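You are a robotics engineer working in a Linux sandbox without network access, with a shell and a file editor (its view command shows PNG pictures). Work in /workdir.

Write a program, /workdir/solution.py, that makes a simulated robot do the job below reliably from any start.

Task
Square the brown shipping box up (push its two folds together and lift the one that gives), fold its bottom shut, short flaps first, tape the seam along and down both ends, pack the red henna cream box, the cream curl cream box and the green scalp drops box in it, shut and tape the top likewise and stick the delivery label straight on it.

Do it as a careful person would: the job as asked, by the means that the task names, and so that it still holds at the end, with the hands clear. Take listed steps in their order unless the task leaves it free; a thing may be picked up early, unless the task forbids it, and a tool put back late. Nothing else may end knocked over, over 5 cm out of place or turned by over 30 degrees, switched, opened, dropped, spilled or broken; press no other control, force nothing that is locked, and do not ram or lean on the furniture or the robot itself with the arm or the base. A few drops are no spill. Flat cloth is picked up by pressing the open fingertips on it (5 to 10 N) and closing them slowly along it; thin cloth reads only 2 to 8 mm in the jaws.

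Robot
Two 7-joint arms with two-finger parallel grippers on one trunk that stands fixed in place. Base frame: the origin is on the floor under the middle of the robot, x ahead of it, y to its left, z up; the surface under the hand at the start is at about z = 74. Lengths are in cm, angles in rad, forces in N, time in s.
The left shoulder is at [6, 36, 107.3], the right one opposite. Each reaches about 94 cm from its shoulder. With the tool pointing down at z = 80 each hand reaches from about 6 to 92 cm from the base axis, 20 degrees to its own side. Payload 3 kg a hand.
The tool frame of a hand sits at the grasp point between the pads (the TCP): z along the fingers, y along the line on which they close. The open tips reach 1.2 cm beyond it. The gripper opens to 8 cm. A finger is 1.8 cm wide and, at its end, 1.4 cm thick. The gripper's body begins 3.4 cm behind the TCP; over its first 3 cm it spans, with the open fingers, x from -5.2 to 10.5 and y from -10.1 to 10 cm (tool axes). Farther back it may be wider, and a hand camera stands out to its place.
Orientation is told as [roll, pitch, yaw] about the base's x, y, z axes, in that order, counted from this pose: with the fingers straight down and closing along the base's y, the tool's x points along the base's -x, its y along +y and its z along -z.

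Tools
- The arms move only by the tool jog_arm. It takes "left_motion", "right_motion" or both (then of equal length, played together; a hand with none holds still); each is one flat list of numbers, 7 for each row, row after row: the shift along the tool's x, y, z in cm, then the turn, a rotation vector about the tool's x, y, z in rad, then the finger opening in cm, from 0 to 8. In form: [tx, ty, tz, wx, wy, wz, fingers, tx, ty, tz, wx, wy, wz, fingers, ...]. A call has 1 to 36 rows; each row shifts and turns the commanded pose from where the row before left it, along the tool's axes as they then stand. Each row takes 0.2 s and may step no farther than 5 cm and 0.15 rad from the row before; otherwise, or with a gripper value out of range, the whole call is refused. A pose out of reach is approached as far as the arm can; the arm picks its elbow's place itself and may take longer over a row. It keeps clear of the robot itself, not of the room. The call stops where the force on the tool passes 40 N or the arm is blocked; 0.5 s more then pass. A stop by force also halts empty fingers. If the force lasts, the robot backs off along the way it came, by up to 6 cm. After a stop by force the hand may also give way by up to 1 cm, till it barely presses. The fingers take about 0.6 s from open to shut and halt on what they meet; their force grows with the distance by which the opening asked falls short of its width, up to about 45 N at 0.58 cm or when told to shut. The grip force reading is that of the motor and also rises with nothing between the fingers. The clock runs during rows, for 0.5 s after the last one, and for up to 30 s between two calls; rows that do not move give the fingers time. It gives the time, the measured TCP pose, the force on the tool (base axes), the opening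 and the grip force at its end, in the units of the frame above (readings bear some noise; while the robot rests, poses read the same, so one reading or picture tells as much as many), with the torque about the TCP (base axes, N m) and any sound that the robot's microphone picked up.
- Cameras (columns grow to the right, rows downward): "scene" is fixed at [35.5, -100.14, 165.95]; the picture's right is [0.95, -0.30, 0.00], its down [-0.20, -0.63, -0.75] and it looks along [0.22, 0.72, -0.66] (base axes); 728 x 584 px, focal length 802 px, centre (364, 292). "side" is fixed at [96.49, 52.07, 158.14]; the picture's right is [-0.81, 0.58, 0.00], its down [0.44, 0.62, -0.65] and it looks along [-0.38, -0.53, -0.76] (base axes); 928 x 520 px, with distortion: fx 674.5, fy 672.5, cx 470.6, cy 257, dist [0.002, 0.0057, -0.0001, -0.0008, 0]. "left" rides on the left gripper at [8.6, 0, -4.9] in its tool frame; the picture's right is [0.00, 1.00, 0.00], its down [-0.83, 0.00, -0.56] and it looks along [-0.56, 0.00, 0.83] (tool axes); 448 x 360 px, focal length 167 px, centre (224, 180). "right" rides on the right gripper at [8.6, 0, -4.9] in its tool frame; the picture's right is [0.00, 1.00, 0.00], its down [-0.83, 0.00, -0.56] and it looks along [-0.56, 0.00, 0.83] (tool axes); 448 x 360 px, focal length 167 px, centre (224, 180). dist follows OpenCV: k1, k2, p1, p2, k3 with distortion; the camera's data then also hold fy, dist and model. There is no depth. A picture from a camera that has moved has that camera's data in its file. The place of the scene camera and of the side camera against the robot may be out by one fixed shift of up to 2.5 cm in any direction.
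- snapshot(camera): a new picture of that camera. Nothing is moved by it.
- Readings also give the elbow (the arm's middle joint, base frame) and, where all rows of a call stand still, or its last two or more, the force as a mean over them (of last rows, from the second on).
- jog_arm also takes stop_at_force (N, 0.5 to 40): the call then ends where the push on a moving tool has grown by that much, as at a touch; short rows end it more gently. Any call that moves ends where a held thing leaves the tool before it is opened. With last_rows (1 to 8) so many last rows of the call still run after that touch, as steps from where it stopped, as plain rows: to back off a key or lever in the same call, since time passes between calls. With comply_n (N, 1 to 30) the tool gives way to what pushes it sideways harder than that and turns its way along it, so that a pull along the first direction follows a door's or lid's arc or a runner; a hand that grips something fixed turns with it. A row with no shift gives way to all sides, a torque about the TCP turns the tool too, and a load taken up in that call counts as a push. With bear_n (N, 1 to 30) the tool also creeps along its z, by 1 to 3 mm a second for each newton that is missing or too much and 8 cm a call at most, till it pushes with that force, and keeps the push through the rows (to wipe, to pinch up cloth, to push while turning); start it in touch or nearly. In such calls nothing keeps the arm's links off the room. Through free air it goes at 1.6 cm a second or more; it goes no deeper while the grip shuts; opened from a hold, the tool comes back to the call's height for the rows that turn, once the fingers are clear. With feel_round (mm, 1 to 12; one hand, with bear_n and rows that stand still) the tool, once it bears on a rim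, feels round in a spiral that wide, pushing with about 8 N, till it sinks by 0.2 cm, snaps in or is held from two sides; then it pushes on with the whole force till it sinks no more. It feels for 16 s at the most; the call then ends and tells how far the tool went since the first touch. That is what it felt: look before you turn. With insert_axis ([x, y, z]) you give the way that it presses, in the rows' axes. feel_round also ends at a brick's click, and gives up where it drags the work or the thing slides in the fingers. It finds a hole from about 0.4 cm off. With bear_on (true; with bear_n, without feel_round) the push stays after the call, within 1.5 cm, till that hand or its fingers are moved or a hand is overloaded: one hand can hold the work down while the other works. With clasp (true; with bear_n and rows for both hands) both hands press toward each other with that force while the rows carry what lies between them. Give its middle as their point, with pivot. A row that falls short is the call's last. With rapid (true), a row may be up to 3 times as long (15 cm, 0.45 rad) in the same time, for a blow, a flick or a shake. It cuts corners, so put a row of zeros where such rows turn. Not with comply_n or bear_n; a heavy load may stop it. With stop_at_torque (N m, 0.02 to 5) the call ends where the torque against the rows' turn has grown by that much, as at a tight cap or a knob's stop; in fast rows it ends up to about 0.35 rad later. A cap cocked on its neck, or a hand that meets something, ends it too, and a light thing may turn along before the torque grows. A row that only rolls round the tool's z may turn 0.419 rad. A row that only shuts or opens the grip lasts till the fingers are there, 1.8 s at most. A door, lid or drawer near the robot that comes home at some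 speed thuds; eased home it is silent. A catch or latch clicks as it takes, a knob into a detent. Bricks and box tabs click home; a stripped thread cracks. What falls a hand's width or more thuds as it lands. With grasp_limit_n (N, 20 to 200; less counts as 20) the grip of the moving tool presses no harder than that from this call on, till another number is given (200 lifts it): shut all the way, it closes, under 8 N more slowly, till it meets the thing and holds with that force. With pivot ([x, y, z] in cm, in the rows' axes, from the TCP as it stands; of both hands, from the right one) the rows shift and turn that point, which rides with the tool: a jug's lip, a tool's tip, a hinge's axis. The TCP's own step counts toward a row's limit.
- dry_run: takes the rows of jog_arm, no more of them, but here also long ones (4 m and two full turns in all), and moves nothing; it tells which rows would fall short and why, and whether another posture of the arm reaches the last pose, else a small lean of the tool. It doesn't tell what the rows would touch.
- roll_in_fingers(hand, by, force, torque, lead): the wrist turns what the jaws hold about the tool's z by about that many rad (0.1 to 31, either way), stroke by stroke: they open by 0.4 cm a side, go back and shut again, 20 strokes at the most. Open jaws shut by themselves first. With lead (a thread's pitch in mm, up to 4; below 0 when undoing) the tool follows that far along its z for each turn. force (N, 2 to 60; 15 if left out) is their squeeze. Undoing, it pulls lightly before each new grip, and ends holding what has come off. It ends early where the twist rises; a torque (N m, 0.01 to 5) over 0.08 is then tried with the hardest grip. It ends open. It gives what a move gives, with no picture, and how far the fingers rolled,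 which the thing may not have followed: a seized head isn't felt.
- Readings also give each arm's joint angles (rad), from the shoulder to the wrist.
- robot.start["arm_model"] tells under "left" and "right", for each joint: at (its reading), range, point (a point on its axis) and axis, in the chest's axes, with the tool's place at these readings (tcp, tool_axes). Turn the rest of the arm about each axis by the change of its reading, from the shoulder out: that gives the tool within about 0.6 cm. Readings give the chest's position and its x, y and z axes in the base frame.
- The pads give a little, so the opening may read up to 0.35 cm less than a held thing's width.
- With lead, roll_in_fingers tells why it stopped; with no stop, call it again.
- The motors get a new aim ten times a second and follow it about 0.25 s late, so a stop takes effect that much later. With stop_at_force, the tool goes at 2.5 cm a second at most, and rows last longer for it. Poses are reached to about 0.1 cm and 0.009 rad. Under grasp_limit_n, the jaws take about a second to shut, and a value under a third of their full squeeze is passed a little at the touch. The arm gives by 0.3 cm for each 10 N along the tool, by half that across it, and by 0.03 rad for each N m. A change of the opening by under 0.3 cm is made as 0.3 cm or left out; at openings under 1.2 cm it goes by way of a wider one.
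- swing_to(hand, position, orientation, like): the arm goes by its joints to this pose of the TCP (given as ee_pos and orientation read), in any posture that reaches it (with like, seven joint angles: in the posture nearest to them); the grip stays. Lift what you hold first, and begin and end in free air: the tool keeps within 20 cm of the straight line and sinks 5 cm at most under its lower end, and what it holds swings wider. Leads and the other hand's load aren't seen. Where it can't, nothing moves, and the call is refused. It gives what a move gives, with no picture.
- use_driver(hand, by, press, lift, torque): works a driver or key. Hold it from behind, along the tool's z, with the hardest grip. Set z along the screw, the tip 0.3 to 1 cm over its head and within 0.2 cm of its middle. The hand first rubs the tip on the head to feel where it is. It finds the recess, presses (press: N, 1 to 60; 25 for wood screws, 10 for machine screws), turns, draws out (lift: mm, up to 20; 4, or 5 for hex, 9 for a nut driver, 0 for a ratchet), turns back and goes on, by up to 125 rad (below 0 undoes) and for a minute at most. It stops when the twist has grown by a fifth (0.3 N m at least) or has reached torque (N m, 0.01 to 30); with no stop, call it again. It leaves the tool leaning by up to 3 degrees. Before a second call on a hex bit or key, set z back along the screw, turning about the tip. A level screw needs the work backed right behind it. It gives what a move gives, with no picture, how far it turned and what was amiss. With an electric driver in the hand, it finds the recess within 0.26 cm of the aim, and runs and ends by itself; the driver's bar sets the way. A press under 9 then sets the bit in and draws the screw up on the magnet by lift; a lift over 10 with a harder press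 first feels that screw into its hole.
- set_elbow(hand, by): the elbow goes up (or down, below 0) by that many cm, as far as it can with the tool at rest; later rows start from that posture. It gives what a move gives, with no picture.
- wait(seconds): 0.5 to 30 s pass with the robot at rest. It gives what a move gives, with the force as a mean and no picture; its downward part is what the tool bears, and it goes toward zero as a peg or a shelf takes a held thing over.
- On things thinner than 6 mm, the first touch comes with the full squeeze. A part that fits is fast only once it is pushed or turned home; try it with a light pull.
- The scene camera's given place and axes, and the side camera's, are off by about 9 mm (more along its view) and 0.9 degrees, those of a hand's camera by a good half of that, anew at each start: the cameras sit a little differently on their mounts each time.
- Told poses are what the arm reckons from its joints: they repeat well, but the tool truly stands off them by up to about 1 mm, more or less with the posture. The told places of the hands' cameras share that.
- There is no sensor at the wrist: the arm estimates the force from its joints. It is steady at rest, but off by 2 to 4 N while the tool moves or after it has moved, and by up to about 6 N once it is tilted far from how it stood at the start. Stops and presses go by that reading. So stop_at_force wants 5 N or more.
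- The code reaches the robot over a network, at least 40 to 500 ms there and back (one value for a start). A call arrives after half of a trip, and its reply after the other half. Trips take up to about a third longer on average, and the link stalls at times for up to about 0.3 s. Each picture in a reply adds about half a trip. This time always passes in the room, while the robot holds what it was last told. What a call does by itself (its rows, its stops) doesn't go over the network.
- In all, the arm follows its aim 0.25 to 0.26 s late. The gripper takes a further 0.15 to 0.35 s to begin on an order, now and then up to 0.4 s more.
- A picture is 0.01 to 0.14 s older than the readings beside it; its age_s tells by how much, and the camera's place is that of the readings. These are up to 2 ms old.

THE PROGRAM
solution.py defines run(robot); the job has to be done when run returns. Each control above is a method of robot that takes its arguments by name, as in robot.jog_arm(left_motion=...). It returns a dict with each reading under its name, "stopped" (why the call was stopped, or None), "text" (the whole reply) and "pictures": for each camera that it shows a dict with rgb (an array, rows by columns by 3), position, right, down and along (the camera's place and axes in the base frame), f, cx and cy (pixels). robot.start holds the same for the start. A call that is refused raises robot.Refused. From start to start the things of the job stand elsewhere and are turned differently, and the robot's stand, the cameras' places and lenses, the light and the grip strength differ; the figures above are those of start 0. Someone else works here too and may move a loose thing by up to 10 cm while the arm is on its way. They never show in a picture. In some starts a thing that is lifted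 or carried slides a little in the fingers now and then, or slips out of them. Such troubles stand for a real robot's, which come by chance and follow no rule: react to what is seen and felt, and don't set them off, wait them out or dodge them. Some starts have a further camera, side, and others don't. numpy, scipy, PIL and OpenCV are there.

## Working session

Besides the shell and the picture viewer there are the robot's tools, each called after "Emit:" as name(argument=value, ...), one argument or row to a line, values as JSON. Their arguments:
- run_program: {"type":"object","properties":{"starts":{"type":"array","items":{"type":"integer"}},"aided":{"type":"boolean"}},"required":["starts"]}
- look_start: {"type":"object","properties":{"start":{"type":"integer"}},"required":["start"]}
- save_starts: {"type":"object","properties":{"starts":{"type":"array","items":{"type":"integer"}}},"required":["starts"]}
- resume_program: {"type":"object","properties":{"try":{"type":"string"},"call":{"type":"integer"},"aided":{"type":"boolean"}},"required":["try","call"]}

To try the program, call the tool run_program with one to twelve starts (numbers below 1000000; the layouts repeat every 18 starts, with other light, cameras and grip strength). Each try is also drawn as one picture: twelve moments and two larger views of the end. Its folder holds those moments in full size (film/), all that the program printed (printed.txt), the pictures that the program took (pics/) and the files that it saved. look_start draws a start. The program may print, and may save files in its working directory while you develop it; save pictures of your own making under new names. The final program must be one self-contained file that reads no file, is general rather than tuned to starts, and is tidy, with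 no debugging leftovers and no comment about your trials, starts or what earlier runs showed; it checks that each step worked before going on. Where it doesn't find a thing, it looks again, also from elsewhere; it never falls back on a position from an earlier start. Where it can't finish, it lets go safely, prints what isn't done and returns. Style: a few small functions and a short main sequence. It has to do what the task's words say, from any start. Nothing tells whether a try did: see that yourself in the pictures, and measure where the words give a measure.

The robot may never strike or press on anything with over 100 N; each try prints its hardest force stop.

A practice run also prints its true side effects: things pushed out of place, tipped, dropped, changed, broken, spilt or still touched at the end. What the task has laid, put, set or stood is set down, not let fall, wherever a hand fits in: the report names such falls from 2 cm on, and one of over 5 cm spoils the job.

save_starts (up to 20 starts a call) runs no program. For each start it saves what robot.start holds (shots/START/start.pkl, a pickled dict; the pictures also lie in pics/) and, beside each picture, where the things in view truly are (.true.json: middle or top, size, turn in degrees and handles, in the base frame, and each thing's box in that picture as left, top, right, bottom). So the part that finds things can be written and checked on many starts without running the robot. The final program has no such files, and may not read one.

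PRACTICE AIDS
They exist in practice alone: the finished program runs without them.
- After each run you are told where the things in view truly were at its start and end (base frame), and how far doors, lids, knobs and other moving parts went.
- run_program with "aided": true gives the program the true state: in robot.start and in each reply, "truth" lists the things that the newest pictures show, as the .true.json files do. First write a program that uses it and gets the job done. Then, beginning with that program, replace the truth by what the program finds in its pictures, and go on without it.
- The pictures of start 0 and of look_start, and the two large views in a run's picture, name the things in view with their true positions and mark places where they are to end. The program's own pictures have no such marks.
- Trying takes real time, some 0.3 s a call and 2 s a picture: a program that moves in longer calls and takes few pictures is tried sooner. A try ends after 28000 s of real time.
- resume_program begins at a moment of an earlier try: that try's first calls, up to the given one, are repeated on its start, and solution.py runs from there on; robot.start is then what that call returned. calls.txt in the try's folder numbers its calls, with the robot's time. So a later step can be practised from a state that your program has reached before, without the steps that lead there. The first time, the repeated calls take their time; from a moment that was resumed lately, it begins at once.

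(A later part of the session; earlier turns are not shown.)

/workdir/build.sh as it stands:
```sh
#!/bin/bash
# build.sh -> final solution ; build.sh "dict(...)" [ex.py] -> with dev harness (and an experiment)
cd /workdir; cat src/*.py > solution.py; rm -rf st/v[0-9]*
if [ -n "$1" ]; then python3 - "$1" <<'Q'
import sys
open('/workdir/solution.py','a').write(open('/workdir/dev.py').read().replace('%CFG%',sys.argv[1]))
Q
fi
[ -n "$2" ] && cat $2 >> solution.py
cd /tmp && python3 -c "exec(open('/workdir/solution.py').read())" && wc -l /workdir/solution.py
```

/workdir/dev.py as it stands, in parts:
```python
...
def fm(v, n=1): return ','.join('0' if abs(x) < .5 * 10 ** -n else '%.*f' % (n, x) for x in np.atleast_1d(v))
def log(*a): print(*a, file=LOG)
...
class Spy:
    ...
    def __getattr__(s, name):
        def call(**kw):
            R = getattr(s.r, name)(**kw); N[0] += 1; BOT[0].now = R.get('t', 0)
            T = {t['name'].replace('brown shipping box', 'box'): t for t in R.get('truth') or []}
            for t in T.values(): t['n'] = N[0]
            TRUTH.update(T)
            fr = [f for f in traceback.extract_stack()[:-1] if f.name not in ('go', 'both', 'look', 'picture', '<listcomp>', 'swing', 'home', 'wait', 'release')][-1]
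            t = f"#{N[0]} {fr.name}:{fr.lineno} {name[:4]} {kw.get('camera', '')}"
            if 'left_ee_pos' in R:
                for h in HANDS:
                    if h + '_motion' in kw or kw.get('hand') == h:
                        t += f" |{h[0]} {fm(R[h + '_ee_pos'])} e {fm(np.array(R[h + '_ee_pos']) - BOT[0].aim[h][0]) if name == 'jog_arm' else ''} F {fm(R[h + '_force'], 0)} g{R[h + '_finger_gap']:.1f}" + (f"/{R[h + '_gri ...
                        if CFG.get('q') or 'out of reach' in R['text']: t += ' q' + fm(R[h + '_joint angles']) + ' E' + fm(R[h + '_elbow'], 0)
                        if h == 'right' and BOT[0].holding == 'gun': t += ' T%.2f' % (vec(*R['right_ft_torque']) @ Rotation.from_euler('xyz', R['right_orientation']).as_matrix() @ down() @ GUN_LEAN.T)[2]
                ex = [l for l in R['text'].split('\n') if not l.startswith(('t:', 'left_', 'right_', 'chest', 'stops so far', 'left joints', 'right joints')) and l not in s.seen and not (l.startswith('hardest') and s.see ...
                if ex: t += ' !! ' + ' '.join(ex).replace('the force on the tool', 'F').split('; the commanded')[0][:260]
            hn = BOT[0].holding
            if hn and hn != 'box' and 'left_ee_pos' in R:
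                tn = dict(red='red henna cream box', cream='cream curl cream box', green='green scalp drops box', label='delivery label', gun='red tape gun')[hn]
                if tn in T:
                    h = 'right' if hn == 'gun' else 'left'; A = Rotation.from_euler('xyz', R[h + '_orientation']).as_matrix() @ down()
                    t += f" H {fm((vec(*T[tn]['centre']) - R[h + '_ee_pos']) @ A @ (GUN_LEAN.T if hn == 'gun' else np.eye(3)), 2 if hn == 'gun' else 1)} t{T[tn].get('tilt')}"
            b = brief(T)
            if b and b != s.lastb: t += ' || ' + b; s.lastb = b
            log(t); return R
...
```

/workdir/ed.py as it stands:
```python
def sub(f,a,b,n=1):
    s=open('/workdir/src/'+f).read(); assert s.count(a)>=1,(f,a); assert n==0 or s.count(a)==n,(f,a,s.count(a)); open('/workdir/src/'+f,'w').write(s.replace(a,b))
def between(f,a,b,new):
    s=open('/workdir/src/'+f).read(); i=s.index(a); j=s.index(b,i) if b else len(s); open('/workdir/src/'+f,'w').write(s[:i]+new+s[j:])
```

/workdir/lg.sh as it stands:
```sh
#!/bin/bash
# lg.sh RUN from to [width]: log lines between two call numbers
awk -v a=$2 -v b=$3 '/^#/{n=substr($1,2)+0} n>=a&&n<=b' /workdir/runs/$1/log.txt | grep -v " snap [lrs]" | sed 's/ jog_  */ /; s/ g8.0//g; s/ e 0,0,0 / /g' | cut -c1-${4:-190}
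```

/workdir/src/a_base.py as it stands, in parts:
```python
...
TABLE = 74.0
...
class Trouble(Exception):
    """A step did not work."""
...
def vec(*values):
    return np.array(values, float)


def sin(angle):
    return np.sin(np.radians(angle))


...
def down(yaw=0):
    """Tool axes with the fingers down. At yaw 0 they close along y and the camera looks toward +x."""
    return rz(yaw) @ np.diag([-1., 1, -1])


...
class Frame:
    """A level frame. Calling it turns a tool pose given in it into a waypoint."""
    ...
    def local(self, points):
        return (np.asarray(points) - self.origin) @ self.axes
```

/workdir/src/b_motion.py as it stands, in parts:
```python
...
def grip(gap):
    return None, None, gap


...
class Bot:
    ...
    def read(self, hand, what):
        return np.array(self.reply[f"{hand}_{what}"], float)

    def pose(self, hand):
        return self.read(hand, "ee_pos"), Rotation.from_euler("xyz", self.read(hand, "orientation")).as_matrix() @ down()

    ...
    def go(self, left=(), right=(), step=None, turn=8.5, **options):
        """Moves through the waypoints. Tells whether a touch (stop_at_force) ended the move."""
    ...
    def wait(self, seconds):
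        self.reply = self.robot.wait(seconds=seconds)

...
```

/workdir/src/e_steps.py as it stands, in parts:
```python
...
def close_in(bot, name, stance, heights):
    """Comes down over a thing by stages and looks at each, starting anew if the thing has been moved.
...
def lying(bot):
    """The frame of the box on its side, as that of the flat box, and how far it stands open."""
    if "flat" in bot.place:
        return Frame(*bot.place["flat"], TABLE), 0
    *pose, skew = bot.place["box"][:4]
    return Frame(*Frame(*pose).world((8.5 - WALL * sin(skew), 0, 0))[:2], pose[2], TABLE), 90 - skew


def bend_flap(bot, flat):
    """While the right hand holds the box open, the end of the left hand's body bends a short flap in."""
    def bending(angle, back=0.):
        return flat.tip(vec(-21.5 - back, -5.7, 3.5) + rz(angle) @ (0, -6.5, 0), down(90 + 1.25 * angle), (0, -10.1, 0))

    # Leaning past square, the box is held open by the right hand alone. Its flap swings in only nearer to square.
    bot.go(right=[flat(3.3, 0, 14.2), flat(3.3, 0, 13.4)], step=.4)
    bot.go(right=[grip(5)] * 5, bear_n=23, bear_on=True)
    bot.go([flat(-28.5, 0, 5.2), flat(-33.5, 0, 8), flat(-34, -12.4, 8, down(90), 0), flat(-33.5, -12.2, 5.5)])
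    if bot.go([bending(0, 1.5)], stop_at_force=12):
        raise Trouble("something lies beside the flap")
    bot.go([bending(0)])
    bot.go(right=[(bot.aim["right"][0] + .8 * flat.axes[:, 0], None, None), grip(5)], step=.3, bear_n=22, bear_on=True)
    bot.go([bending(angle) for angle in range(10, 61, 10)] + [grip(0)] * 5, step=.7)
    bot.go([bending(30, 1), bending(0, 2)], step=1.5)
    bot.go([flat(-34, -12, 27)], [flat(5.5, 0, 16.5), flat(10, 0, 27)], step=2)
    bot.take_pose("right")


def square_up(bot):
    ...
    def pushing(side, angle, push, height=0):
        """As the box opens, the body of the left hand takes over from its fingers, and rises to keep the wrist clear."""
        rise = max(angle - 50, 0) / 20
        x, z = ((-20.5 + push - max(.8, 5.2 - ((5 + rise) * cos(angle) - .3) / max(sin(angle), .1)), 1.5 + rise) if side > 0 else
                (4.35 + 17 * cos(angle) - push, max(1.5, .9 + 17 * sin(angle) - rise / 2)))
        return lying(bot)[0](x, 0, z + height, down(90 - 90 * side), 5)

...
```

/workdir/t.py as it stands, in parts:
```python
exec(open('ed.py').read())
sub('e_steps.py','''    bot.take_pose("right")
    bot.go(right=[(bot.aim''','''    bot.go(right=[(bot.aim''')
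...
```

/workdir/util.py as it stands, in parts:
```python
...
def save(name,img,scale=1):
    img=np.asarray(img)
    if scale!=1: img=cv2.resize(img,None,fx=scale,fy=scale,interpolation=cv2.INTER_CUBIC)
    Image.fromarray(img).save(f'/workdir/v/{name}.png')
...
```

```bash
cd /workdir && for d in 091_start111 091_start126 091_start121; do grep 'bend_flap' runs/$d/log.txt | sed 's/ jog_  */ /; s/bend_flap//; s/ g[05].[01]//g' | cut -c1-150; echo; done; cat > ex.py <<'E'
def probe(bot):
    flat = Frame(*bot.place["flat"], TABLE)
    here = flat.local(bot.aim['left'][0])
    for k in range(1, 9):
        bot.go([flat(*(here + (vec(-28.5, 0, 5.2) - here) * k / 6))])
        log('      right', fm(flat.local(bot.pose('right')[0]), 2), fm(bot.read('right', 'force') @ flat.axes), 'left', fm(flat.local(bot.pose('left')[0]), 2), fm(bot.read('left', 'force') @ flat.axes))
    bot.robot.snapshot(camera='scene')
    bot.go([flat(-33.5, 0, 8)]); bot.wait(1)
    log('      right', fm(flat.local(bot.pose('right')[0]), 2), fm(bot.read('right', 'force') @ flat.axes))
EX[2] = probe
E
grep "fit flat" runs/091_start113/log.txt | sed -n '1,12p' | cut -c1-70; grep -n "^5[5-8]\b" runs/091_start113/calls.txt | cut -c1-120
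```

```text
#100 :880 |r 56.7,-29.4,87.9 e 0.1,-0.4,0.5 F -4,-11,11 || W=97 B 57.8,-17.6,74.3 y-96 t1
#101 :881 |r 56.7,-29.4,87.9 e 0.1,-0.4,0.5 F -8,-10,23 || W=97 B 57.8,-17.7,74.3 y-96 t1
#102 :882 |l 48.2,8.9,79.5 e -0.1,0,0 F -1,2,2/21 || W=98 B 57.8,-17.2,74.2 y-96 t0
#103 :883 |l 48.1,8.5,77.5 e -0.1,0,0 F 0,-1,2/21
#104 :885 |l 48.1,7.0,77.5 e 0,0,0 F -1,4,2/21 || W=98 lb=11 B 57.8,-17.2,74.2 y-96 t0
#105 :886 |r 56.8,-29.6,87.0 e 0.2,0.1,-0.4 F -3,2,22 || W=96 lb=6 B 57.8,-17.2,74.2 y-95 t0
#106 :887 |l 40.1,-5.3,77.6 e -0.1,0.1,0.1 F -2,6,1/21 || W=95 bb=-4 lb=54 B 58.0,-17.2,74.2 y-96 t0
#107 :888 |l 48.2,9.0,77.5 e -0.1,0,0 F -1,0,0/20 || W=96 lb=26 B 58.0,-17.2,74.2 y-96 t0
#108 :889 |l 48.5,9.3,101.0 e 0,-0.1,0 F 2,2,-2/20 |r 56.0,-35.6,99.7 e 0.1,0,-1.3 F 0,-1,-0 || W=79 fb=-3 lb=26 B 57.8,-13.7,74.4 y-95 t1

#56 :880 |r 57.1,-28.9,87.7 e 0.1,-0.5,0.3 F 0,-15,8 || W=99 B 56.1,-17.4,74.4 y-85 t1
#57 :881 |r 57.2,-28.8,87.6 e 0.2,-0.4,0.2 F -2,-13,22 || W=100 B 56.2,-17.4,74.4 y-85 t1
#58 :882 |l 41.5,7.1,79.4 e 0,0,-0.1 F 1,0,0/18 || W=101 B 56.0,-17.2,74.2 y-85 t0
#59 :883 |l 41.6,6.7,77.5 e 0,0,0 F -1,1,1/18
#60 :885 |l 41.7,5.2,77.5 e 0,0,0 F 0,3,-1/18 || W=100 lb=12 B 56.0,-17.2,74.2 y-85 t0
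#61 :886 |r 57.4,-29.0,86.8 e 0.2,0.2,-0.6 F -1,2,21 || W=98 lb=7 B 56.0,-17.2,74.2 y-84 t0
#62 :887 |l 36.4,-8.4,77.5 e -0.1,0,0 F -6,4,1/18 || W=97 bb=-6 lb=54 B 56.2,-17.2,74.2 y-85 t0
#63 :888 |l 41.5,7.3,77.5 e 0,0.1,0 F -1,-1,2/18 || W=98 bb=-2 lb=26 B 56.2,-17.2,74.2 y-85 t0
#64 :889 |l 41.8,7.6,101.0 e 0.1,0,0 F -1,-1,0/18 |r 57.7,-35.1,99.4 e 0,0,-1.6 F 0,1,0 || W=80 fb=-3 lb=26 B 55.4,-13.4,74.3 y-84 t1

#80 :880 |r 50.0,-24.9,87.7 e 0.1,-0.4,0.3 F 2,-16,10 || W=100 B 47.4,-13.8,74.4 y-77 t1
#81 :881 |r 50.0,-24.9,87.0 e 0.2,-0.4,-0.5 F 3,-17,14 || W=100 B 47.5,-13.8,74.4 y-77 t1
#82 :882 |l 29.6,8.5,79.5 e -0.1,-0.1,0 F -1,2,1/13 || W=103 lb=5 B 47.4,-13.8,74.2 y-77 t0
#83 :883 |l 29.7,8.1,77.5 e 0,-0.1,0 F 2,2,1/14 || W=103 lb=4 B 47.4,-13.8,74.2 y-77 t0
#84 :885 |l 30.0,6.7,77.5 e -0.1,-0.1,0 F 0,5,2/13 || W=102 lb=14 B 47.4,-13.8,74.2 y-77 t0
#85 :886 |r 50.2,-24.9,86.8 e 0.1,0.3,-0.6 F -4,1,21 || W=100 lb=10 B 47.4,-13.8,74.2 y-77 t0
#86 :887 |l 26.6,-7.5,77.6 e -0.2,-0.1,0.1 F -4,6,2/14 || W=99 bb=-10 lb=54 B 47.6,-13.8,74.2 y-77 t0
#87 :888 |l 29.5,8.6,77.5 e -0.2,-0.1,0 F 0,-1,1/13 || W=100 bb=-4 lb=29 B 47.6,-13.8,74.2 y-77 t0
#88 :889 |l 29.8,9.1,101.0 e 0,-0.1,0 F 2,1,1/14 |r 51.4,-31.0,99.4 e 0,0,-1.6 F -2,0,0 || W=81 fb=-2 lb=26 B 46.8,-11.0,74.3 y-77 t1

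    fit flat 61.0,-26.2,-89.3 q0.48 err -0.15,-0.40,0.13 t0.3
    fit flat 61.1,-25.8,-89.7 q0.81 err -0.03,-0.04,-0.23 t3.2
    fit flat 61.1,-25.8,-89.6 q0.80 err -0.05,-0.04,-0.17 t0.0
    fit flat 61.3,-25.8,-90.8 q0.62 err 0.16,0.02,-1.37 t0.1
    fit flat 58.1,-23.2,-94.2 q0.77 err -0.09,-0.04,0.01 t0.0
    fit flat 58.2,-23.3,-94.2 q0.68 err -0.04,-0.12,0 t0.1
    fit flat 58.2,-22.8,-94.2 q0.54 err 0.01,0.40,-0.03 t0.1
    fit flat 58.2,-22.8,-94.2 q0.54 err 0.02,0.39,-0.04 t0.1
    fit flat 57.8,-29.1,-94.1 q0.36 err -0.46,-5.92,0.05 t0.1
    fit flat 58.5,-16.1,88.5 q0.15 err 0.29,7.07,2.71 t0.1
55:55 109.5 s jog_arm
56:56 112.4 s jog_arm
57:57 114.3 s jog_arm
58:58 115.6 s jog_arm
```

```bash
cd /workdir && ./build.sh "dict(last=2, once=1, q=1, src='091', at=(2, 57, 'bot.place[\"flat\"][1] = -22.8; bot.aim[\"left\"] = (*bot.aim[\"left\"][:2], 5.); bot.aim[\"right\"] = (*bot.aim[\"right\"][:2], 5.)'))" ex.py
```

```text
1541 /workdir/solution.py
```

Emit:
resume_program(
  try="091_start113",
  call=57,
  aided=true,
)

```text
start 113: the program ran to its end; ended at 128 s after 11 calls; force stops 0; side effects: order carton right is still touched; order carton back is still touched; picture: runs/092_start113/film.png
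truly, at the start (base frame, cm): brown shipping box middle [61.1, -17.3, 74.2], turned -90.0 degrees; red henna cream box middle [50.0, 9.5, 75.8], turned 6.0 degrees; brown shipping box inside top [56.6, -17.3, 82.8], turned -90.0 degrees; cream curl cream box middle [69.6, 15.2, 75.9], turned 118.0 degrees; green scalp drops box middle [64.3, 30.7, 75.8], turned 115.0 degrees; delivery label middle [85.9, 1.9, 81.5], turned -88.0 degrees; brown shipping box front top flap middle [70.5, -17.2, 74.2], turned to 0.0 degrees (shut 90.0, open 0.0); brown shipping box left top flap middle [70.0, -13.7, 74.9], turned to 0.0 degrees (shut 90.0, open 0.0); brown shipping box left wall middle [61.0, -13.8, 74.9], turned to 2.0 degrees (shut 90.0, open 0.0); brown shipping box back top flap middle [70.6, -34.2, 75.2], turned to 0.0 degrees (shut 90.0, open 0.0); brown shipping box back wall middle [61.2, -34.3, 75.2], turned to 178.0 degrees (shut 90.0, open 0.0); brown shipping box left bottom flap middle [52.0, -13.9, 74.9], turned to 0.0 degrees (shut 90.0, open 0.0); brown shipping box right top flap middle [70.2, -37.7, 74.5], turned to -0.0 degrees (shut 90.0, open 0.0); brown shipping box front bottom flap middle [51.7, -17.4, 74.2], turned to 0.0 degrees (shut 90.0, open 0.0); brown shipping box right wall middle [61.2, -37.8, 74.5], turned to 2.0 degrees (shut 90.0, open 0.0); brown shipping box back bottom flap middle [51.8, -34.4, 75.2], turned to 0.0 degrees (shut 90.0, open 0.0)
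truly, at the end (base frame, cm): brown shipping box middle [58.9, -14.9, 74.2], turned -94.0 degrees; red henna cream box middle [52.0, 20.5, 75.8], turned 30.0 degrees; brown shipping box inside top [54.5, -14.6, 82.8], turned -94.0 degrees; cream curl cream box middle [69.6, 15.2, 75.9], turned 118.0 degrees; green scalp drops box middle [64.3, 30.7, 75.8], turned 115.0 degrees; delivery label middle [85.9, 1.9, 81.5], turned -88.0 degrees; brown shipping box right wall middle [58.2, -25.4, 82.7], turned to 101.4 degrees (shut 90.0, open 0.0); brown shipping box right top flap middle [67.1, -26.1, 82.7], turned to -0.0 degrees (shut 90.0, open 0.0); brown shipping box right bottom flap middle [49.2, -24.7, 82.7], turned to 0.0 degrees (shut 90.0, open 0.0); brown shipping box left wall middle [60.0, -1.1, 82.7], turned to 101.4 degrees (shut 90.0, open 0.0); brown shipping box left bottom flap middle [51.0, -0.4, 82.7], turned to 0.0 degrees (shut 90.0, open 0.0); brown shipping box left top flap middle [68.9, -1.8, 82.7], turned to 0.0 degrees (shut 90.0, open 0.0); brown shipping box back wall middle [59.2, -11.6, 91.2], turned to 78.6 degrees (shut 90.0, open 0.0); brown shipping box back top flap middle [68.5, -12.3, 91.2], turned to 0.0 degrees (shut 90.0, open 0.0); brown shipping box back bottom flap middle [49.8, -10.9, 91.2], turned to 0.0 degrees (shut 90.0, open 0.0); brown shipping box front top flap middle [68.3, -15.6, 74.2], turned to 0.1 degrees (shut 90.0, open 0.0)
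truly, parts that move: brown shipping box front top flap turns from 90 (shut) to 0 (open) degrees: 0 at the start, 0 to 0.1 on the way, 0.1 at the end; brown shipping box left top flap turns from 90 (shut) to 0 (open) degrees: 0 at the start, 0 to 0 on the way, 0 at the end; brown shipping box left wall turns from 90 (shut) to 0 (open) degrees: 2 at the start, 2 to 102.3 on the way, 101.4 at the end; brown shipping box back top flap turns from 90 (shut) to 0 (open) degrees: 0 at the start, 0 to 0 on the way, 0 at the end; brown shipping box back wall turns from 90 (shut) to 0 (open) degrees: 178 at the start, 77.7 to 178 on the way, 78.6 at the end; brown shipping box left bottom flap turns from 90 (shut) to 0 (open) degrees: 0 at the start, 0 to 0 on the way, 0 at the end; brown shipping box right top flap turns from 90 (shut) to 0 (open) degrees: -0 at the start, -0 to -0 on the way, -0 at the end; brown shipping box front bottom flap turns from 90 (shut) to 0 (open) degrees: 0 at the start, 0 to 0 on the way, 0 at the end
done 68 127.8
```

```bash
cd /workdir && sed 's/ jog_  */ /; s/ q[-0-9.,]* E[-0-9,]*//; s/|l.*||/||/' runs/092_start113/log.txt | cut -c1-130; python3 -c "
from PIL import Image; import glob
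f=sorted(glob.glob('/workdir/runs/092_start113/pics/*scene.png'))[-1]; im=Image.open(f); im.crop((200,100,560,400)).resize((1080,900),Image.LANCZOS).save('/workdir/v/a.png')"
```

```text
from /workdir/runs/091_start113/state2.pkl
== 2 squaring up call 57 t 114
#58 probe:1536 || W=100 B 59.0,-14.8,74.5 y-94 t1
      right 3.47,0.25,13.65 10.8,-2.1,21.8 left -26.81,0.15,3.69 -10.8,0.4,1.5
#59 probe:1536 || W=102 B 58.9,-14.9,74.7 y-94 t2
      right 3.41,0.21,13.30 12.9,-1.7,15.2 left -26.97,0.09,4.01 -16.7,-1.5,1.0
#60 probe:1536 || W=102 B 58.9,-15.0,74.7 y-94 t3
      right 3.44,0.29,12.90 10.8,-2.0,23.1 left -27.11,0.01,4.24 -5.7,0.7,-2.8
#61 probe:1536 || W=102 B 58.9,-15.0,74.6 y-94 t2
      right 3.37,0.27,12.87 8.8,-1.4,21.4 left -27.32,-0.04,4.62 -2.8,1.5,-0.4
#62 probe:1536 || W=102 B 58.9,-15.0,74.5 y-94 t1
      right 3.26,0.28,12.85 6.0,-0.5,20.2 left -27.62,-0.09,4.91 -1.6,-0.6,-1.5
#63 probe:1536 || W=101 B 58.9,-14.9,74.2 y-94 t0
      right 3.21,0.28,12.80 5.8,-2.6,24.0 left -27.85,-0.09,5.37 -3.3,0,-1.9
#64 probe:1536 |l 60.1,5.2,79.7 e -0.1,-0.7,0.2 F 2,0,0 g5.0
      right 3.16,0.32,12.75 3.6,-2.0,23.1 left -28.06,-0.12,5.74 0,2.2,0.3
#65 probe:1536 |l 60.0,5.5,80.0 e -0.2,-0.8,0.2 F 4,-0,0 g5.0
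      right 3.15,0.31,12.75 3.4,-0.8,21.6 left -28.35,-0.20,6.03 0.2,3.8,-0.3
#66 probe:1538 snap scene
#67 probe:1539 |l 60.5,9.8,82.4 e -0.1,-0.8,0.4 F 2,0,2 g5.0
#68 probe:1539 wait 
      right 3.06,0.33,12.77 2.7,-1.0,22.8
```

View /workdir/v/a.png

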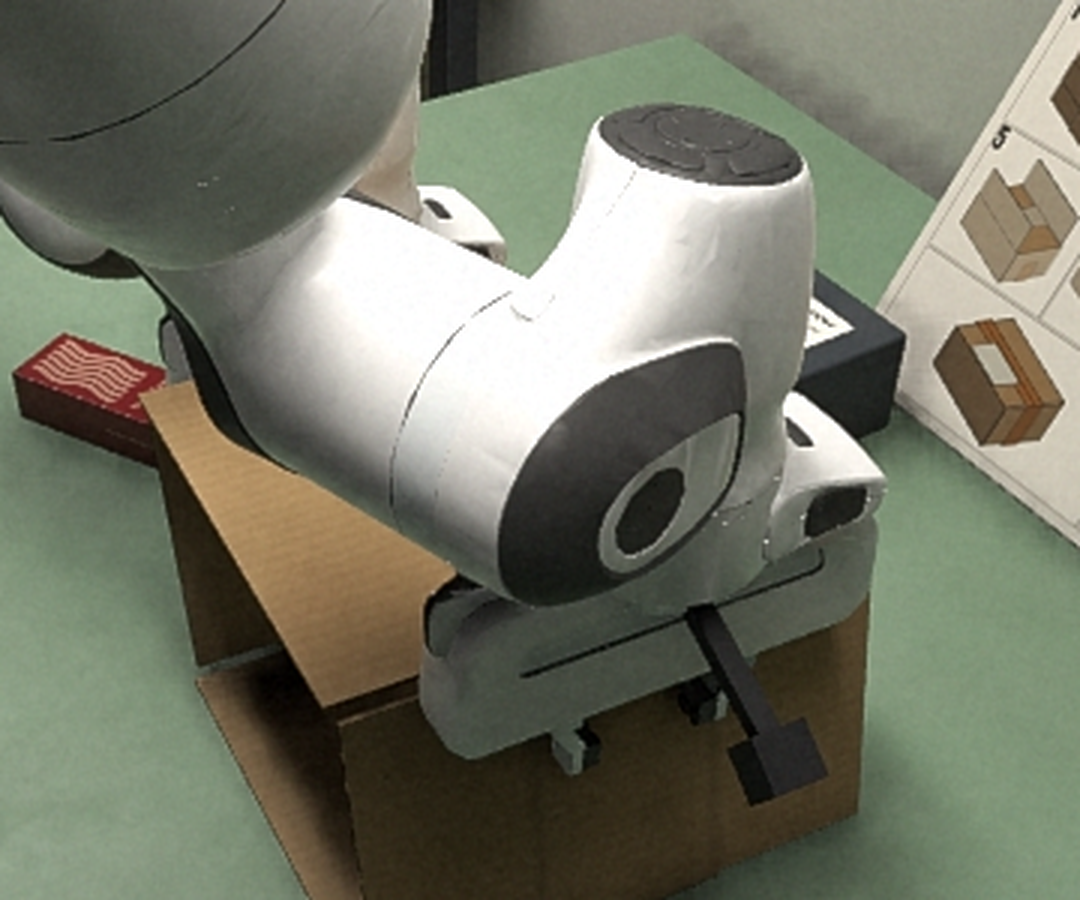

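```bash
cd /workdir && python3 - <<'E'
exec(open('ed.py').read())
between('e_steps.py','    # Leaning past square, the box is held','    bot.go([bending(angle) for angle in range(10','''    # Leaning a little past square, with the right hand's body settled on its edge, the box stays open without the left hand.
    bot.go(right=[flat(3.3, 0, 14.2), flat(3.3, 0, 13.4)], step=.4)
    bot.go(right=[grip(5)] * 5, bear_n=20, bear_on=True)
    bot.go(right=[flat(4.1, 0, 13.4), grip(5)], step=.1, bear_n=22, bear_on=True)
    bot.go([flat(-27.8, 0, 4.5)], step=.12)
    bot.go([flat(-28.5, 0, 5.2), flat(-33.5, 0, 8), flat(-34, -12.4, 8, down(90), 0), flat(-33.5, -12.2, 5.5)])
    if bot.go([bending(0, 1.5)], stop_at_force=12):
        raise Trouble("something lies beside the flap")
    bot.go([bending(0)])
''')
sub('e_steps.py','''        rise = max(angle - 50, 0) / 20
''','''        rise, sunk = max(angle - 50, 0) / 20, 0 if was_flat else 1.2
''')
sub('e_steps.py','.9 + 17 * sin(angle) - rise / 2)))','.9 + 17 * sin(angle) - max(rise / 2, sunk))))')
sub('e_steps.py','''    if "flat" in bot.place:
        close_in(bot, "flat", lambda''','''    was_flat = "flat" in bot.place
    if was_flat:
        close_in(bot, "flat", lambda''')
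s=open('dev.py').read()
s=s.replace("if h + '_motion' in kw or kw.get('hand') == h:","if h + '_motion' in kw or kw.get('hand') == h or fr.name == 'bend_flap':")
open('dev.py','w').write(s)
E
./build.sh "dict(last=2, src='091')"; grep -h "^== 2" runs/091_start{113,132,111,121}/log.txt
```

```text
1533 /workdir/solution.py
== 2 squaring up call 43 t 82
== 2 squaring up call 59 t 113
== 2 squaring up call 87 t 136
== 2 squaring up call 67 t 117
```

Emit:
resume_program(
  try="091_start113",
  call=43,
  aided=true,
)

```text
start 113: the program ran to its end; ended at 149 s after 26 calls; force stops 0; side effects: none; picture: runs/093_start113/film.png
truly, at the start (base frame, cm): brown shipping box middle [61.1, -17.3, 74.2], turned -90.0 degrees; red henna cream box middle [50.0, 9.5, 75.8], turned 6.0 degrees; brown shipping box inside top [56.6, -17.3, 82.8], turned -90.0 degrees; cream curl cream box middle [69.6, 15.2, 75.9], turned 118.0 degrees; green scalp drops box middle [64.3, 30.7, 75.8], turned 115.0 degrees; delivery label middle [85.9, 1.9, 81.5], turned -88.0 degrees; brown shipping box front top flap middle [70.5, -17.2, 74.2], turned to 0.0 degrees (shut 90.0, open 0.0); brown shipping box left top flap middle [70.0, -13.7, 74.9], turned to 0.0 degrees (shut 90.0, open 0.0); brown shipping box left wall middle [61.0, -13.8, 74.9], turned to 2.0 degrees (shut 90.0, open 0.0); brown shipping box back top flap middle [70.6, -34.2, 75.2], turned to 0.0 degrees (shut 90.0, open 0.0); brown shipping box back wall middle [61.2, -34.3, 75.2], turned to 178.0 degrees (shut 90.0, open 0.0); brown shipping box left bottom flap middle [52.0, -13.9, 74.9], turned to 0.0 degrees (shut 90.0, open 0.0); brown shipping box right top flap middle [70.2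, -37.7, 74.5], turned to -0.0 degrees (shut 90.0, open 0.0); brown shipping box front bottom flap middle [51.7, -17.4, 74.2], turned to 0.0 degrees (shut 90.0, open 0.0); brown shipping box right wall middle [61.2, -37.8, 74.5], turned to 2.0 degrees (shut 90.0, open 0.0); brown shipping box back bottom flap middle [51.8, -34.4, 75.2], turned to 0.0 degrees (shut 90.0, open 0.0)
truly, at the end (base frame, cm): brown shipping box middle [59.0, -10.6, 74.4], turned -94.0 degrees; red henna cream box middle [52.0, 20.5, 75.8], turned 30.0 degrees; brown shipping box inside top [54.7, -10.4, 83.1], turned -94.0 degrees; cream curl cream box middle [69.6, 15.2, 75.9], turned 118.0 degrees; green scalp drops box middle [64.3, 30.7, 75.8], turned 115.0 degrees; delivery label middle [85.9, 1.9, 81.5], turned -88.0 degrees; brown shipping box back bottom flap middle [49.7, -13.2, 91.7], turned to -1.2 degrees (shut 90.0, open 0.0); brown shipping box back wall middle [59.1, -13.8, 91.4], turned to 100.8 degrees (shut 90.0, open 0.0); brown shipping box left wall middle [59.8, -0.1, 82.9], turned to 79.2 degrees (shut 90.0, open 0.0); brown shipping box left bottom flap middle [51.1, -1.4, 82.7], turned to 25.8 degrees (shut 90.0, open 0.0); brown shipping box right wall middle [58.2, -24.4, 82.9], turned to 79.2 degrees (shut 90.0, open 0.0); brown shipping box right bottom flap middle [49.3, -23.8, 83.0], turned to 0.0 degrees (shut 90.0, open 0.0); brown shipping box back top flap middle [68.4, -14.4, 91.3], turned to 0.0 degrees (shut 90.0, open 0.0); brown shipping box left top flap middle [68.8, -0.6, 82.8], turned to 0.0 degrees (shut 90.0, open 0.0); brown shipping box right top flap middle [67.2, -25.0, 82.7], turned to -0.0 degrees (shut 90.0, open 0.0); brown shipping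 box front bottom flap middle [49.6, -10.1, 74.3], turned to -2.9 degrees (shut 90.0, open 0.0)
truly, parts that move: brown shipping box front top flap turns from 90 (shut) to 0 (open) degrees: 0 at the start, 0 to 0.4 on the way, 0.4 at the end; brown shipping box left top flap turns from 90 (shut) to 0 (open) degrees: 0 at the start, 0 to 0 on the way, 0 at the end; brown shipping box left wall turns from 90 (shut) to 0 (open) degrees: 2 at the start, 2 to 98.6 on the way, 79.2 at the end; brown shipping box back top flap turns from 90 (shut) to 0 (open) degrees: 0 at the start, 0 to 0 on the way, 0 at the end; brown shipping box back wall turns from 90 (shut) to 0 (open) degrees: 178 at the start, 81.4 to 178 on the way, 100.8 at the end; brown shipping box left bottom flap turns from 90 (shut) to 0 (open) degrees: 0 at the start, 0 to 52.5 on the way, 25.8 at the end; brown shipping box right top flap turns from 90 (shut) to 0 (open) degrees: -0 at the start, -0 to -0 on the way, -0 at the end; brown shipping box front bottom flap turns from 90 (shut) to 0 (open) degrees: 0 at the start, -2.9 to 0 on the way, -2.9 at the end
done 69 147.4
```

Emit:
resume_program(
  try="091_start111",
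  call=87,
  aided=true,
)

```text
start 111: the program ran to its end; ended at 194 s after 26 calls; force stops 0; side effects: none; picture: runs/094_start111/film.png
truly, at the start (base frame, cm): red henna cream box middle [58.5, 1.8, 75.8], turned -82.0 degrees; brown shipping box inside top [61.9, -10.3, 82.8], turned -169.0 degrees; cream curl cream box middle [47.7, 14.0, 75.9], turned 38.0 degrees; green scalp drops box middle [67.9, 13.2, 75.8], turned 25.0 degrees; delivery label middle [77.9, 1.1, 81.5], turned -84.0 degrees; brown shipping box left top flap middle [67.9, -22.9, 74.9], turned to 0.0 degrees (shut 90.0, open 0.0); brown shipping box front top flap middle [64.5, -23.9, 74.2], turned to 0.0 degrees (shut 90.0, open 0.0); brown shipping box back top flap middle [47.9, -27.2, 75.2], turned to 0.0 degrees (shut 90.0, open 0.0); brown shipping box left wall middle [66.2, -14.0, 74.9], turned to 2.0 degrees (shut 90.0, open 0.0); brown shipping box back wall middle [46.1, -18.0, 75.2], turned to 178.0 degrees (shut 90.0, open 0.0); brown shipping box right top flap middle [44.4, -27.5, 74.5], turned to -0.0 degrees (shut 90.0, open 0.0); brown shipping box right wall middle [42.6, -18.6, 74.5], turned to 2.0 degrees (shut 90.0, open 0.0); brown shipping box left bottom flap middle [64.5, -5.2, 74.9], turned to 0.0 degrees (shut 90.0, open 0.0); brown shipping box front bottom flap middle [61.0, -5.5, 74.2], turned to 0.0 degrees (shut 90.0, open 0.0); brown shipping box back bottom flap middle [44.3, -8.8, 75.2], turned to 0.0 degrees (shut 90.0, open 0.0); shipping box leaflet middle [95.8, -30.2, 87.3], turned -92.0 degrees
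truly, at the end (base frame, cm): brown shipping box middle [58.0, -14.2, 74.4], turned -96.0 degrees; red henna cream box middle [43.0, 22.0, 75.8], turned -180.0 degrees; brown shipping box inside top [53.8, -13.7, 83.2], turned -96.0 degrees; cream curl cream box middle [52.0, 20.6, 75.9], turned 0.0 degrees; green scalp drops box middle [61.0, 17.6, 75.8], turned 0.0 degrees; delivery label middle [77.9, 1.1, 81.5], turned -84.0 degrees; brown shipping box back wall middle [58.0, -17.8, 91.4], turned to 102.3 degrees (shut 90.0, open 0.0); brown shipping box back bottom flap middle [48.7, -16.9, 91.7], turned to -1.2 degrees (shut 90.0, open 0.0); brown shipping box left wall middle [59.2, -3.9, 82.9], turned to 77.7 degrees (shut 90.0, open 0.0); brown shipping box left bottom flap middle [50.5, -4.8, 82.7], turned to 25.1 degrees (shut 90.0, open 0.0); brown shipping box right wall middle [56.8, -28.1, 82.9], turned to 77.7 degrees (shut 90.0, open 0.0); brown shipping box back top flap middle [67.3, -18.7, 91.2], turned to 0.0 degrees (shut 90.0, open 0.0); brown shipping box right bottom flap middle [47.8, -27.2, 83.0], turned to -0.0 degrees (shut 90.0, open 0.0); brown shipping box right top flap middle [65.7, -29.0, 82.6], turned to -0.0 degrees (shut 90.0, open 0.0); brown shipping box left top flap middle [68.2, -4.8, 82.7], turned to 0.0 degrees (shut 90.0, open 0.0); brown shipping box front bottom flap middle [48.7, -13.2, 74.3], turned to -3.4 degrees (shut 90.0, open 0.0)
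truly, parts that move: brown shipping box left top flap turns from 90 (shut) to 0 (open) degrees: 0 at the start, 0 to 0 on the way, 0 at the end; brown shipping box front top flap turns from 90 (shut) to 0 (open) degrees: 0 at the start, 0 to 0 on the way, 0 at the end; brown shipping box back top flap turns from 90 (shut) to 0 (open) degrees: 0 at the start, 0 to 0 on the way, 0 at the end; brown shipping box left wall turns from 90 (shut) to 0 (open) degrees: 2 at the start, 2 to 97.9 on the way, 77.7 at the end; brown shipping box back wall turns from 90 (shut) to 0 (open) degrees: 178 at the start, 82.1 to 178 on the way, 102.3 at the end; brown shipping box right top flap turns from 90 (shut) to 0 (open) degrees: -0 at the start, -0 to -0 on the way, -0 at the end; brown shipping box right wall turns from 90 (shut) to 0 (open) degrees: 2 at the start, 2 to 97.9 on the way, 77.7 at the end; brown shipping box left bottom flap turns from 90 (shut) to 0 (open) degrees: 0 at the start, 0 to 52.2 on the way, 25.1 at the end
done 113 194.2
```

```bash
cd /workdir && for d in runs/093_* runs/094_*; do echo $d; grep 'bend_flap\|    box\|XX' $d/log.txt | sed 's/ jog_  */ /; s/bend_flap//; s/ g[05].[01][/0-9]*//g; s/|l [^F]*F/|l F/; s/ e [^ ]* / /' | cut -c1-150; done
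```

```text
runs/093_start113
#56 :880 |l F 0,13,0 |r 58.0,-26.5,87.8 F -2,-14,10 || W=98 B 59.0,-14.8,74.3 y-95 t1
#57 :881 |l F 1,14,0 |r 58.1,-26.4,87.7 F -2,-13,19 || W=98 B 59.0,-14.9,74.3 y-95 t1
#58 :882 |l F 0,10,-1 |r 58.1,-26.9,87.7 F -5,-6,22 || W=97 B 59.0,-14.9,74.3 y-94 t1
#59 :883 |l F 1,1,-1 |r 58.1,-26.7,86.8 F -4,0,22 || W=98 B 58.9,-15.0,74.2 y-94 t0
#60 :884 |l F 2,1,2 |r 58.1,-26.7,86.8 F -2,0,22
#61 :885 |l F 2,0,1 |r 58.1,-26.6,86.8 F -1,0,21 || W=99 B 58.9,-15.0,74.2 y-94 t0
#62 :887 |l F 1,1,1 |r 58.1,-26.6,86.8 F -2,-1,22 || W=98 lb=7 B 58.9,-15.1,74.2 y-94 t0
#63 :888 |l F -3,5,4 |r 58.2,-26.9,86.8 F -1,-5,22 || W=98 bb=-7 lb=52 B 59.1,-15.1,74.2 y-95 t0
#64 :889 |l F 1,0,1 |r 58.2,-26.6,86.8 F 0,0,21 || W=98 bb=-2 lb=27 B 59.1,-15.1,74.2 y-95 t0
#65 :890 |l F 2,-1,0 |r 57.5,-32.8,99.5 F 0,0,-0 || W=79 fb=-3 lb=26 B 59.0,-10.6,74.4 y-94 t1
    box None 59.1,-12.2,-93.6,10.4,26.7,3.2,-0.2,-5.3 q0.82 err 0.2,0,0.4,-0.4
runs/094_start111
#100 :880 |l F 0,12,0 |r 56.7,-29.4,87.8 F -3,-12,9 || W=98 B 57.8,-17.8,74.3 y-96 t1
#101 :881 |l F 1,12,0 |r 56.7,-29.4,87.8 F -9,-12,20
#102 :882 |l F 0,8,-0 |r 56.7,-29.8,87.8 F -6,-2,22 || W=96 B 57.7,-17.8,74.3 y-96 t1
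#103 :883 |l F 1,0,2 |r 56.8,-29.6,87.9 F -3,2,22 || W=96 B 57.7,-17.8,74.2 y-96 t0
#104 :884 |l F 0,1,2 |r 56.8,-29.6,87.9 F -2,2,22 || W=96 B 57.8,-17.9,74.2 y-96 t0
#105 :885 |l F 0,0,1 |r 56.8,-29.6,87.9 F -3,2,23
#106 :887 |l F 1,5,1 |r 56.8,-29.6,87.9 F -3,1,23 || W=96 lb=4 B 57.8,-17.9,74.2 y-96 t0
#107 :888 |l F -2,6,1 |r 56.8,-29.8,87.9 F 0,-2,22 || W=96 bb=-4 lb=52 B 58.0,-17.9,74.2 y-96 t0
#108 :889 |l F -1,2,0 |r 56.8,-29.7,87.8 F 1,0,22 || W=96 lb=25 B 58.0,-17.9,74.2 y-96 t0
#109 :890 |l F 0,1,1 |r 56.0,-35.6,100.5 F -1,0,-1 || W=78 fb=-3 lb=25 B 58.0,-14.2,74.4 y-96 t1
    box None 58.1,-16.0,-95.4,11.8,26.7,3.3,1.6,-5.2 q0.83 err 0.3,0.1,0.6,-0.5
```

```bash
cd /workdir; ./lg.sh 091_start113 61 68 90; ./build.sh "dict(last=3, src='091', at=(2, 65, 'del bot.place[\"flat\"]; bot.place[\"box\"] = vec(58.8, -14.3, -94.2, 12, 26, 0, 0, 0)'))"
```

```text
#61 let_go:1357 |l 60.2,5.0,78.7 e -0.1,-0.1,-0.1 F 2,1,0 g6.2 |r 56.5,-45.9,91.0 e 0,-0.2
#62 let_go:1359 |l 60.3,5.1,83.7 e -0.1,-0.1,-0.1 F 3,-1,0 g6.2 |r 56.6,-45.9,96.0 e 0,-0.
#63 let_go:1361 |l 60.3,5.1,107.9 e -0.1,-0.2,-0.1 F 2,1,1 |r 56.6,-45.9,108.0 e 0.1,-0.1,
#64 let_go:1362 swin  |l 48.0,25.1,108.0 e  F 2,-1,2
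#65 let_go:1362 swin  |r 48.0,-48.0,108.0 e  F 0,0,1
#66 tour:663 |l 48.0,24.9,114.1 e 0,-0.1,0.1 F 0,0,-2 |r 47.9,-48.0,114.1 e -0.1,0,0.1 F -
1533 /workdir/solution.py
```

Emit:
resume_program(
  try="091_start113",
  call=65,
  aided=true,
)

```text
start 113: the program ran to its end; ended at 227 s after 35 calls; force stops 1, the hardest at 40 N; side effects: none; picture: runs/095_start113/film.png
truly, at the start (base frame, cm): brown shipping box middle [61.1, -17.3, 74.2], turned -90.0 degrees; red henna cream box middle [50.0, 9.5, 75.8], turned 6.0 degrees; brown shipping box inside top [56.6, -17.3, 82.8], turned -90.0 degrees; cream curl cream box middle [69.6, 15.2, 75.9], turned 118.0 degrees; green scalp drops box middle [64.3, 30.7, 75.8], turned 115.0 degrees; delivery label middle [85.9, 1.9, 81.5], turned -88.0 degrees; brown shipping box front top flap middle [70.5, -17.2, 74.2], turned to 0.0 degrees (shut 90.0, open 0.0); brown shipping box left top flap middle [70.0, -13.7, 74.9], turned to 0.0 degrees (shut 90.0, open 0.0); brown shipping box left wall middle [61.0, -13.8, 74.9], turned to 2.0 degrees (shut 90.0, open 0.0); brown shipping box back top flap middle [70.6, -34.2, 75.2], turned to 0.0 degrees (shut 90.0, open 0.0); brown shipping box back wall middle [61.2, -34.3, 75.2], turned to 178.0 degrees (shut 90.0, open 0.0); brown shipping box left bottom flap middle [52.0, -13.9, 74.9], turned to 0.0 degrees (shut 90.0, open 0.0); brown shipping box right top flap middle [70.2, -37.7, 74.5], turned to -0.0 degrees (shut 90.0, open 0.0); brown shipping box front bottom flap middle [51.7, -17.4, 74.2], turned to 0.0 degrees (shut 90.0, open 0.0); brown shipping box right wall middle [61.2, -37.8, 74.5], turned to 2.0 degrees (shut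 90.0, open 0.0); brown shipping box back bottom flap middle [51.8, -34.4, 75.2], turned to 0.0 degrees (shut 90.0, open 0.0)
truly, at the end (base frame, cm): brown shipping box middle [49.1, -21.6, 87.6], turned -25.0 degrees; red henna cream box middle [52.0, 20.5, 75.8], turned 30.0 degrees; brown shipping box inside top [52.7, -13.7, 92.1], turned -25.0 degrees; cream curl cream box middle [69.6, 15.2, 75.9], turned 118.0 degrees; green scalp drops box middle [64.3, 30.7, 75.8], turned 115.0 degrees; delivery label middle [85.9, 1.9, 81.5], turned -88.0 degrees; brown shipping box front bottom flap middle [48.9, -21.9, 97.0], turned to -4.3 degrees (shut 90.0, open 0.0); brown shipping box back bottom flap middle [59.9, -8.0, 97.0], turned to -0.3 degrees (shut 90.0, open 0.0); brown shipping box left bottom flap middle [44.9, -10.8, 96.2], turned to 24.7 degrees (shut 90.0, open 0.0); brown shipping box right bottom flap middle [65.5, -19.9, 96.6], turned to 0.1 degrees (shut 90.0, open 0.0); brown shipping box back wall middle [59.9, -8.0, 87.6], turned to 104.4 degrees (shut 90.0, open 0.0); brown shipping box left wall middle [43.5, -9.6, 87.6], turned to 75.6 degrees (shut 90.0, open 0.0); brown shipping box right wall middle [65.5, -19.9, 87.6], turned to 75.6 degrees (shut 90.0, open 0.0); brown shipping box front top flap middle [49.1, -21.5, 78.3], turned to 0.6 degrees (shut 90.0, open 0.0); brown shipping box back top flap middle [59.9, -8.0, 78.3], turned to -0.0 degrees (shut 90.0, open 0.0); brown shipping box left top flap middle [43.5, -9.6, 78.7], turned to 0.0 degrees (shut 90.0, open 0.0)
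truly, parts that move: brown shipping box front top flap turns from 90 (shut) to 0 (open) degrees: 0 at the start, 0 to 0.6 on the way, 0.6 at the end; brown shipping box left top flap turns from 90 (shut) to 0 (open) degrees: 0 at the start, 0 to 0 on the way, 0 at the end; brown shipping box left wall turns from 90 (shut) to 0 (open) degrees: 2 at the start, 2 to 100.5 on the way, 75.6 at the end; brown shipping box back top flap turns from 90 (shut) to 0 (open) degrees: 0 at the start, 0 to 0 on the way, -0 at the end; brown shipping box back wall turns from 90 (shut) to 0 (open) degrees: 178 at the start, 79.5 to 178 on the way, 104.4 at the end; brown shipping box left bottom flap turns from 90 (shut) to 0 (open) degrees: 0 at the start, 0 to 51 on the way, 24.7 at the end; brown shipping box right top flap turns from 90 (shut) to 0 (open) degrees: -0 at the start, -0 to -0 on the way, -0 at the end; brown shipping box front bottom flap turns from 90 (shut) to 0 (open) degrees: 0 at the start, -4.3 to 0 on the way, -4.3 at the end
done 100 225.9
```

```bash
cd /workdir && grep 'square_up\|bend_flap\|    box\|XX\|==' runs/095_start113/log.txt | sed 's/ jog_  */ /; s/bend_flap//; s/ g[05].[01][/0-9]*//g; s/|l [^F]*F/|l F/; s/ e [^ ]* / /' | cut -c1-150
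```

```text
== 2 squaring up call 65 t 132
    box None 58.3,-19.2,-94.1,51.0,11.0,0.4,1.5,1.9 q0.88 err -0.1,0.2,-0.1,-1.8
#70 square_up:914 |l F 0,0,1 |r 56.7,-41.4,106.5 F 0,-1,0
#71 square_up:916 |l F 2,-1,2 |r 56.7,-40.4,90.5 F -2,0,2
#72 square_up:917 |l F 0,-2,2 |r 56.9,-39.8,84.6 F 0,-2,1
#73 square_up:922 |l F -1,11,1 |r 57.0,-38.5,84.8 F -3,-10,5 || W=39 B 59.0,-12.3,74.2 y-94 t0
#74 square_up:923 |l F 0,5,1 |r 57.8,-25.2,90.7 F -2,-5,-0 || W=91 B 59.0,-12.5,74.5 y-94 t1
#75 :880 |l F 1,13,-1 |r 57.9,-24.5,87.7 F -2,-14,7 || W=100 B 59.0,-13.2,74.4 y-94 t1
#76 :881 |l F 0,14,-3 |r 58.0,-24.5,86.9 F -4,-15,16 || W=100 B 59.1,-13.2,74.4 y-94 t1
#77 :882 |l F 1,9,-2 |r 58.0,-24.9,86.9 F -4,-6,21 || W=99 B 59.0,-13.2,74.4 y-94 t1
#78 :883 |l F 0,0,1 |r 58.1,-24.7,86.8 F -2,0,21 || W=99 B 59.0,-13.3,74.2 y-94 t0
#79 :884 |l F 0,-1,1 |r 58.1,-24.6,86.8 F -2,0,22
#80 :885 |l F 1,2,0 |r 58.1,-24.7,86.8 F -2,-1,22
#81 :887 |l F 3,2,1 |r 58.1,-24.7,86.8 F -2,-1,22 || W=99 lb=7 B 59.0,-13.3,74.2 y-94 t0
#82 :888 |l F -5,4,3 |r 58.1,-24.8,86.8 F 0,-6,21 || W=98 bb=-7 lb=51 B 59.2,-13.2,74.2 y-94 t0
#83 :889 |l F 0,0,1 |r 58.1,-24.7,86.8 F 0,-2,21 || W=99 bb=-2 lb=26 B 59.2,-13.2,74.2 y-94 t0
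#84 :890 |l F 2,1,1 |r 57.4,-30.8,99.3 F 0,-2,-1 || W=79 fb=-3 lb=25 B 59.1,-8.8,74.4 y-93 t1
    box None 59.2,-10.4,-93.2,10.6,25.2,3.9,0.4,-5.4 q0.85 err 0.2,0.1,-0.2,-0.5
== 3 standing the box call 88 t 193
    box 92.65 54.5,-14.8,-24.9,14.5,22.9,2.5,-4.0,-0.5 q0.73 err 0,0,0.1,1.1
```

```bash
cd /workdir; ./build.sh "dict()" && cp -r src bak/src_096
```

```text
1533 /workdir/solution.py
```

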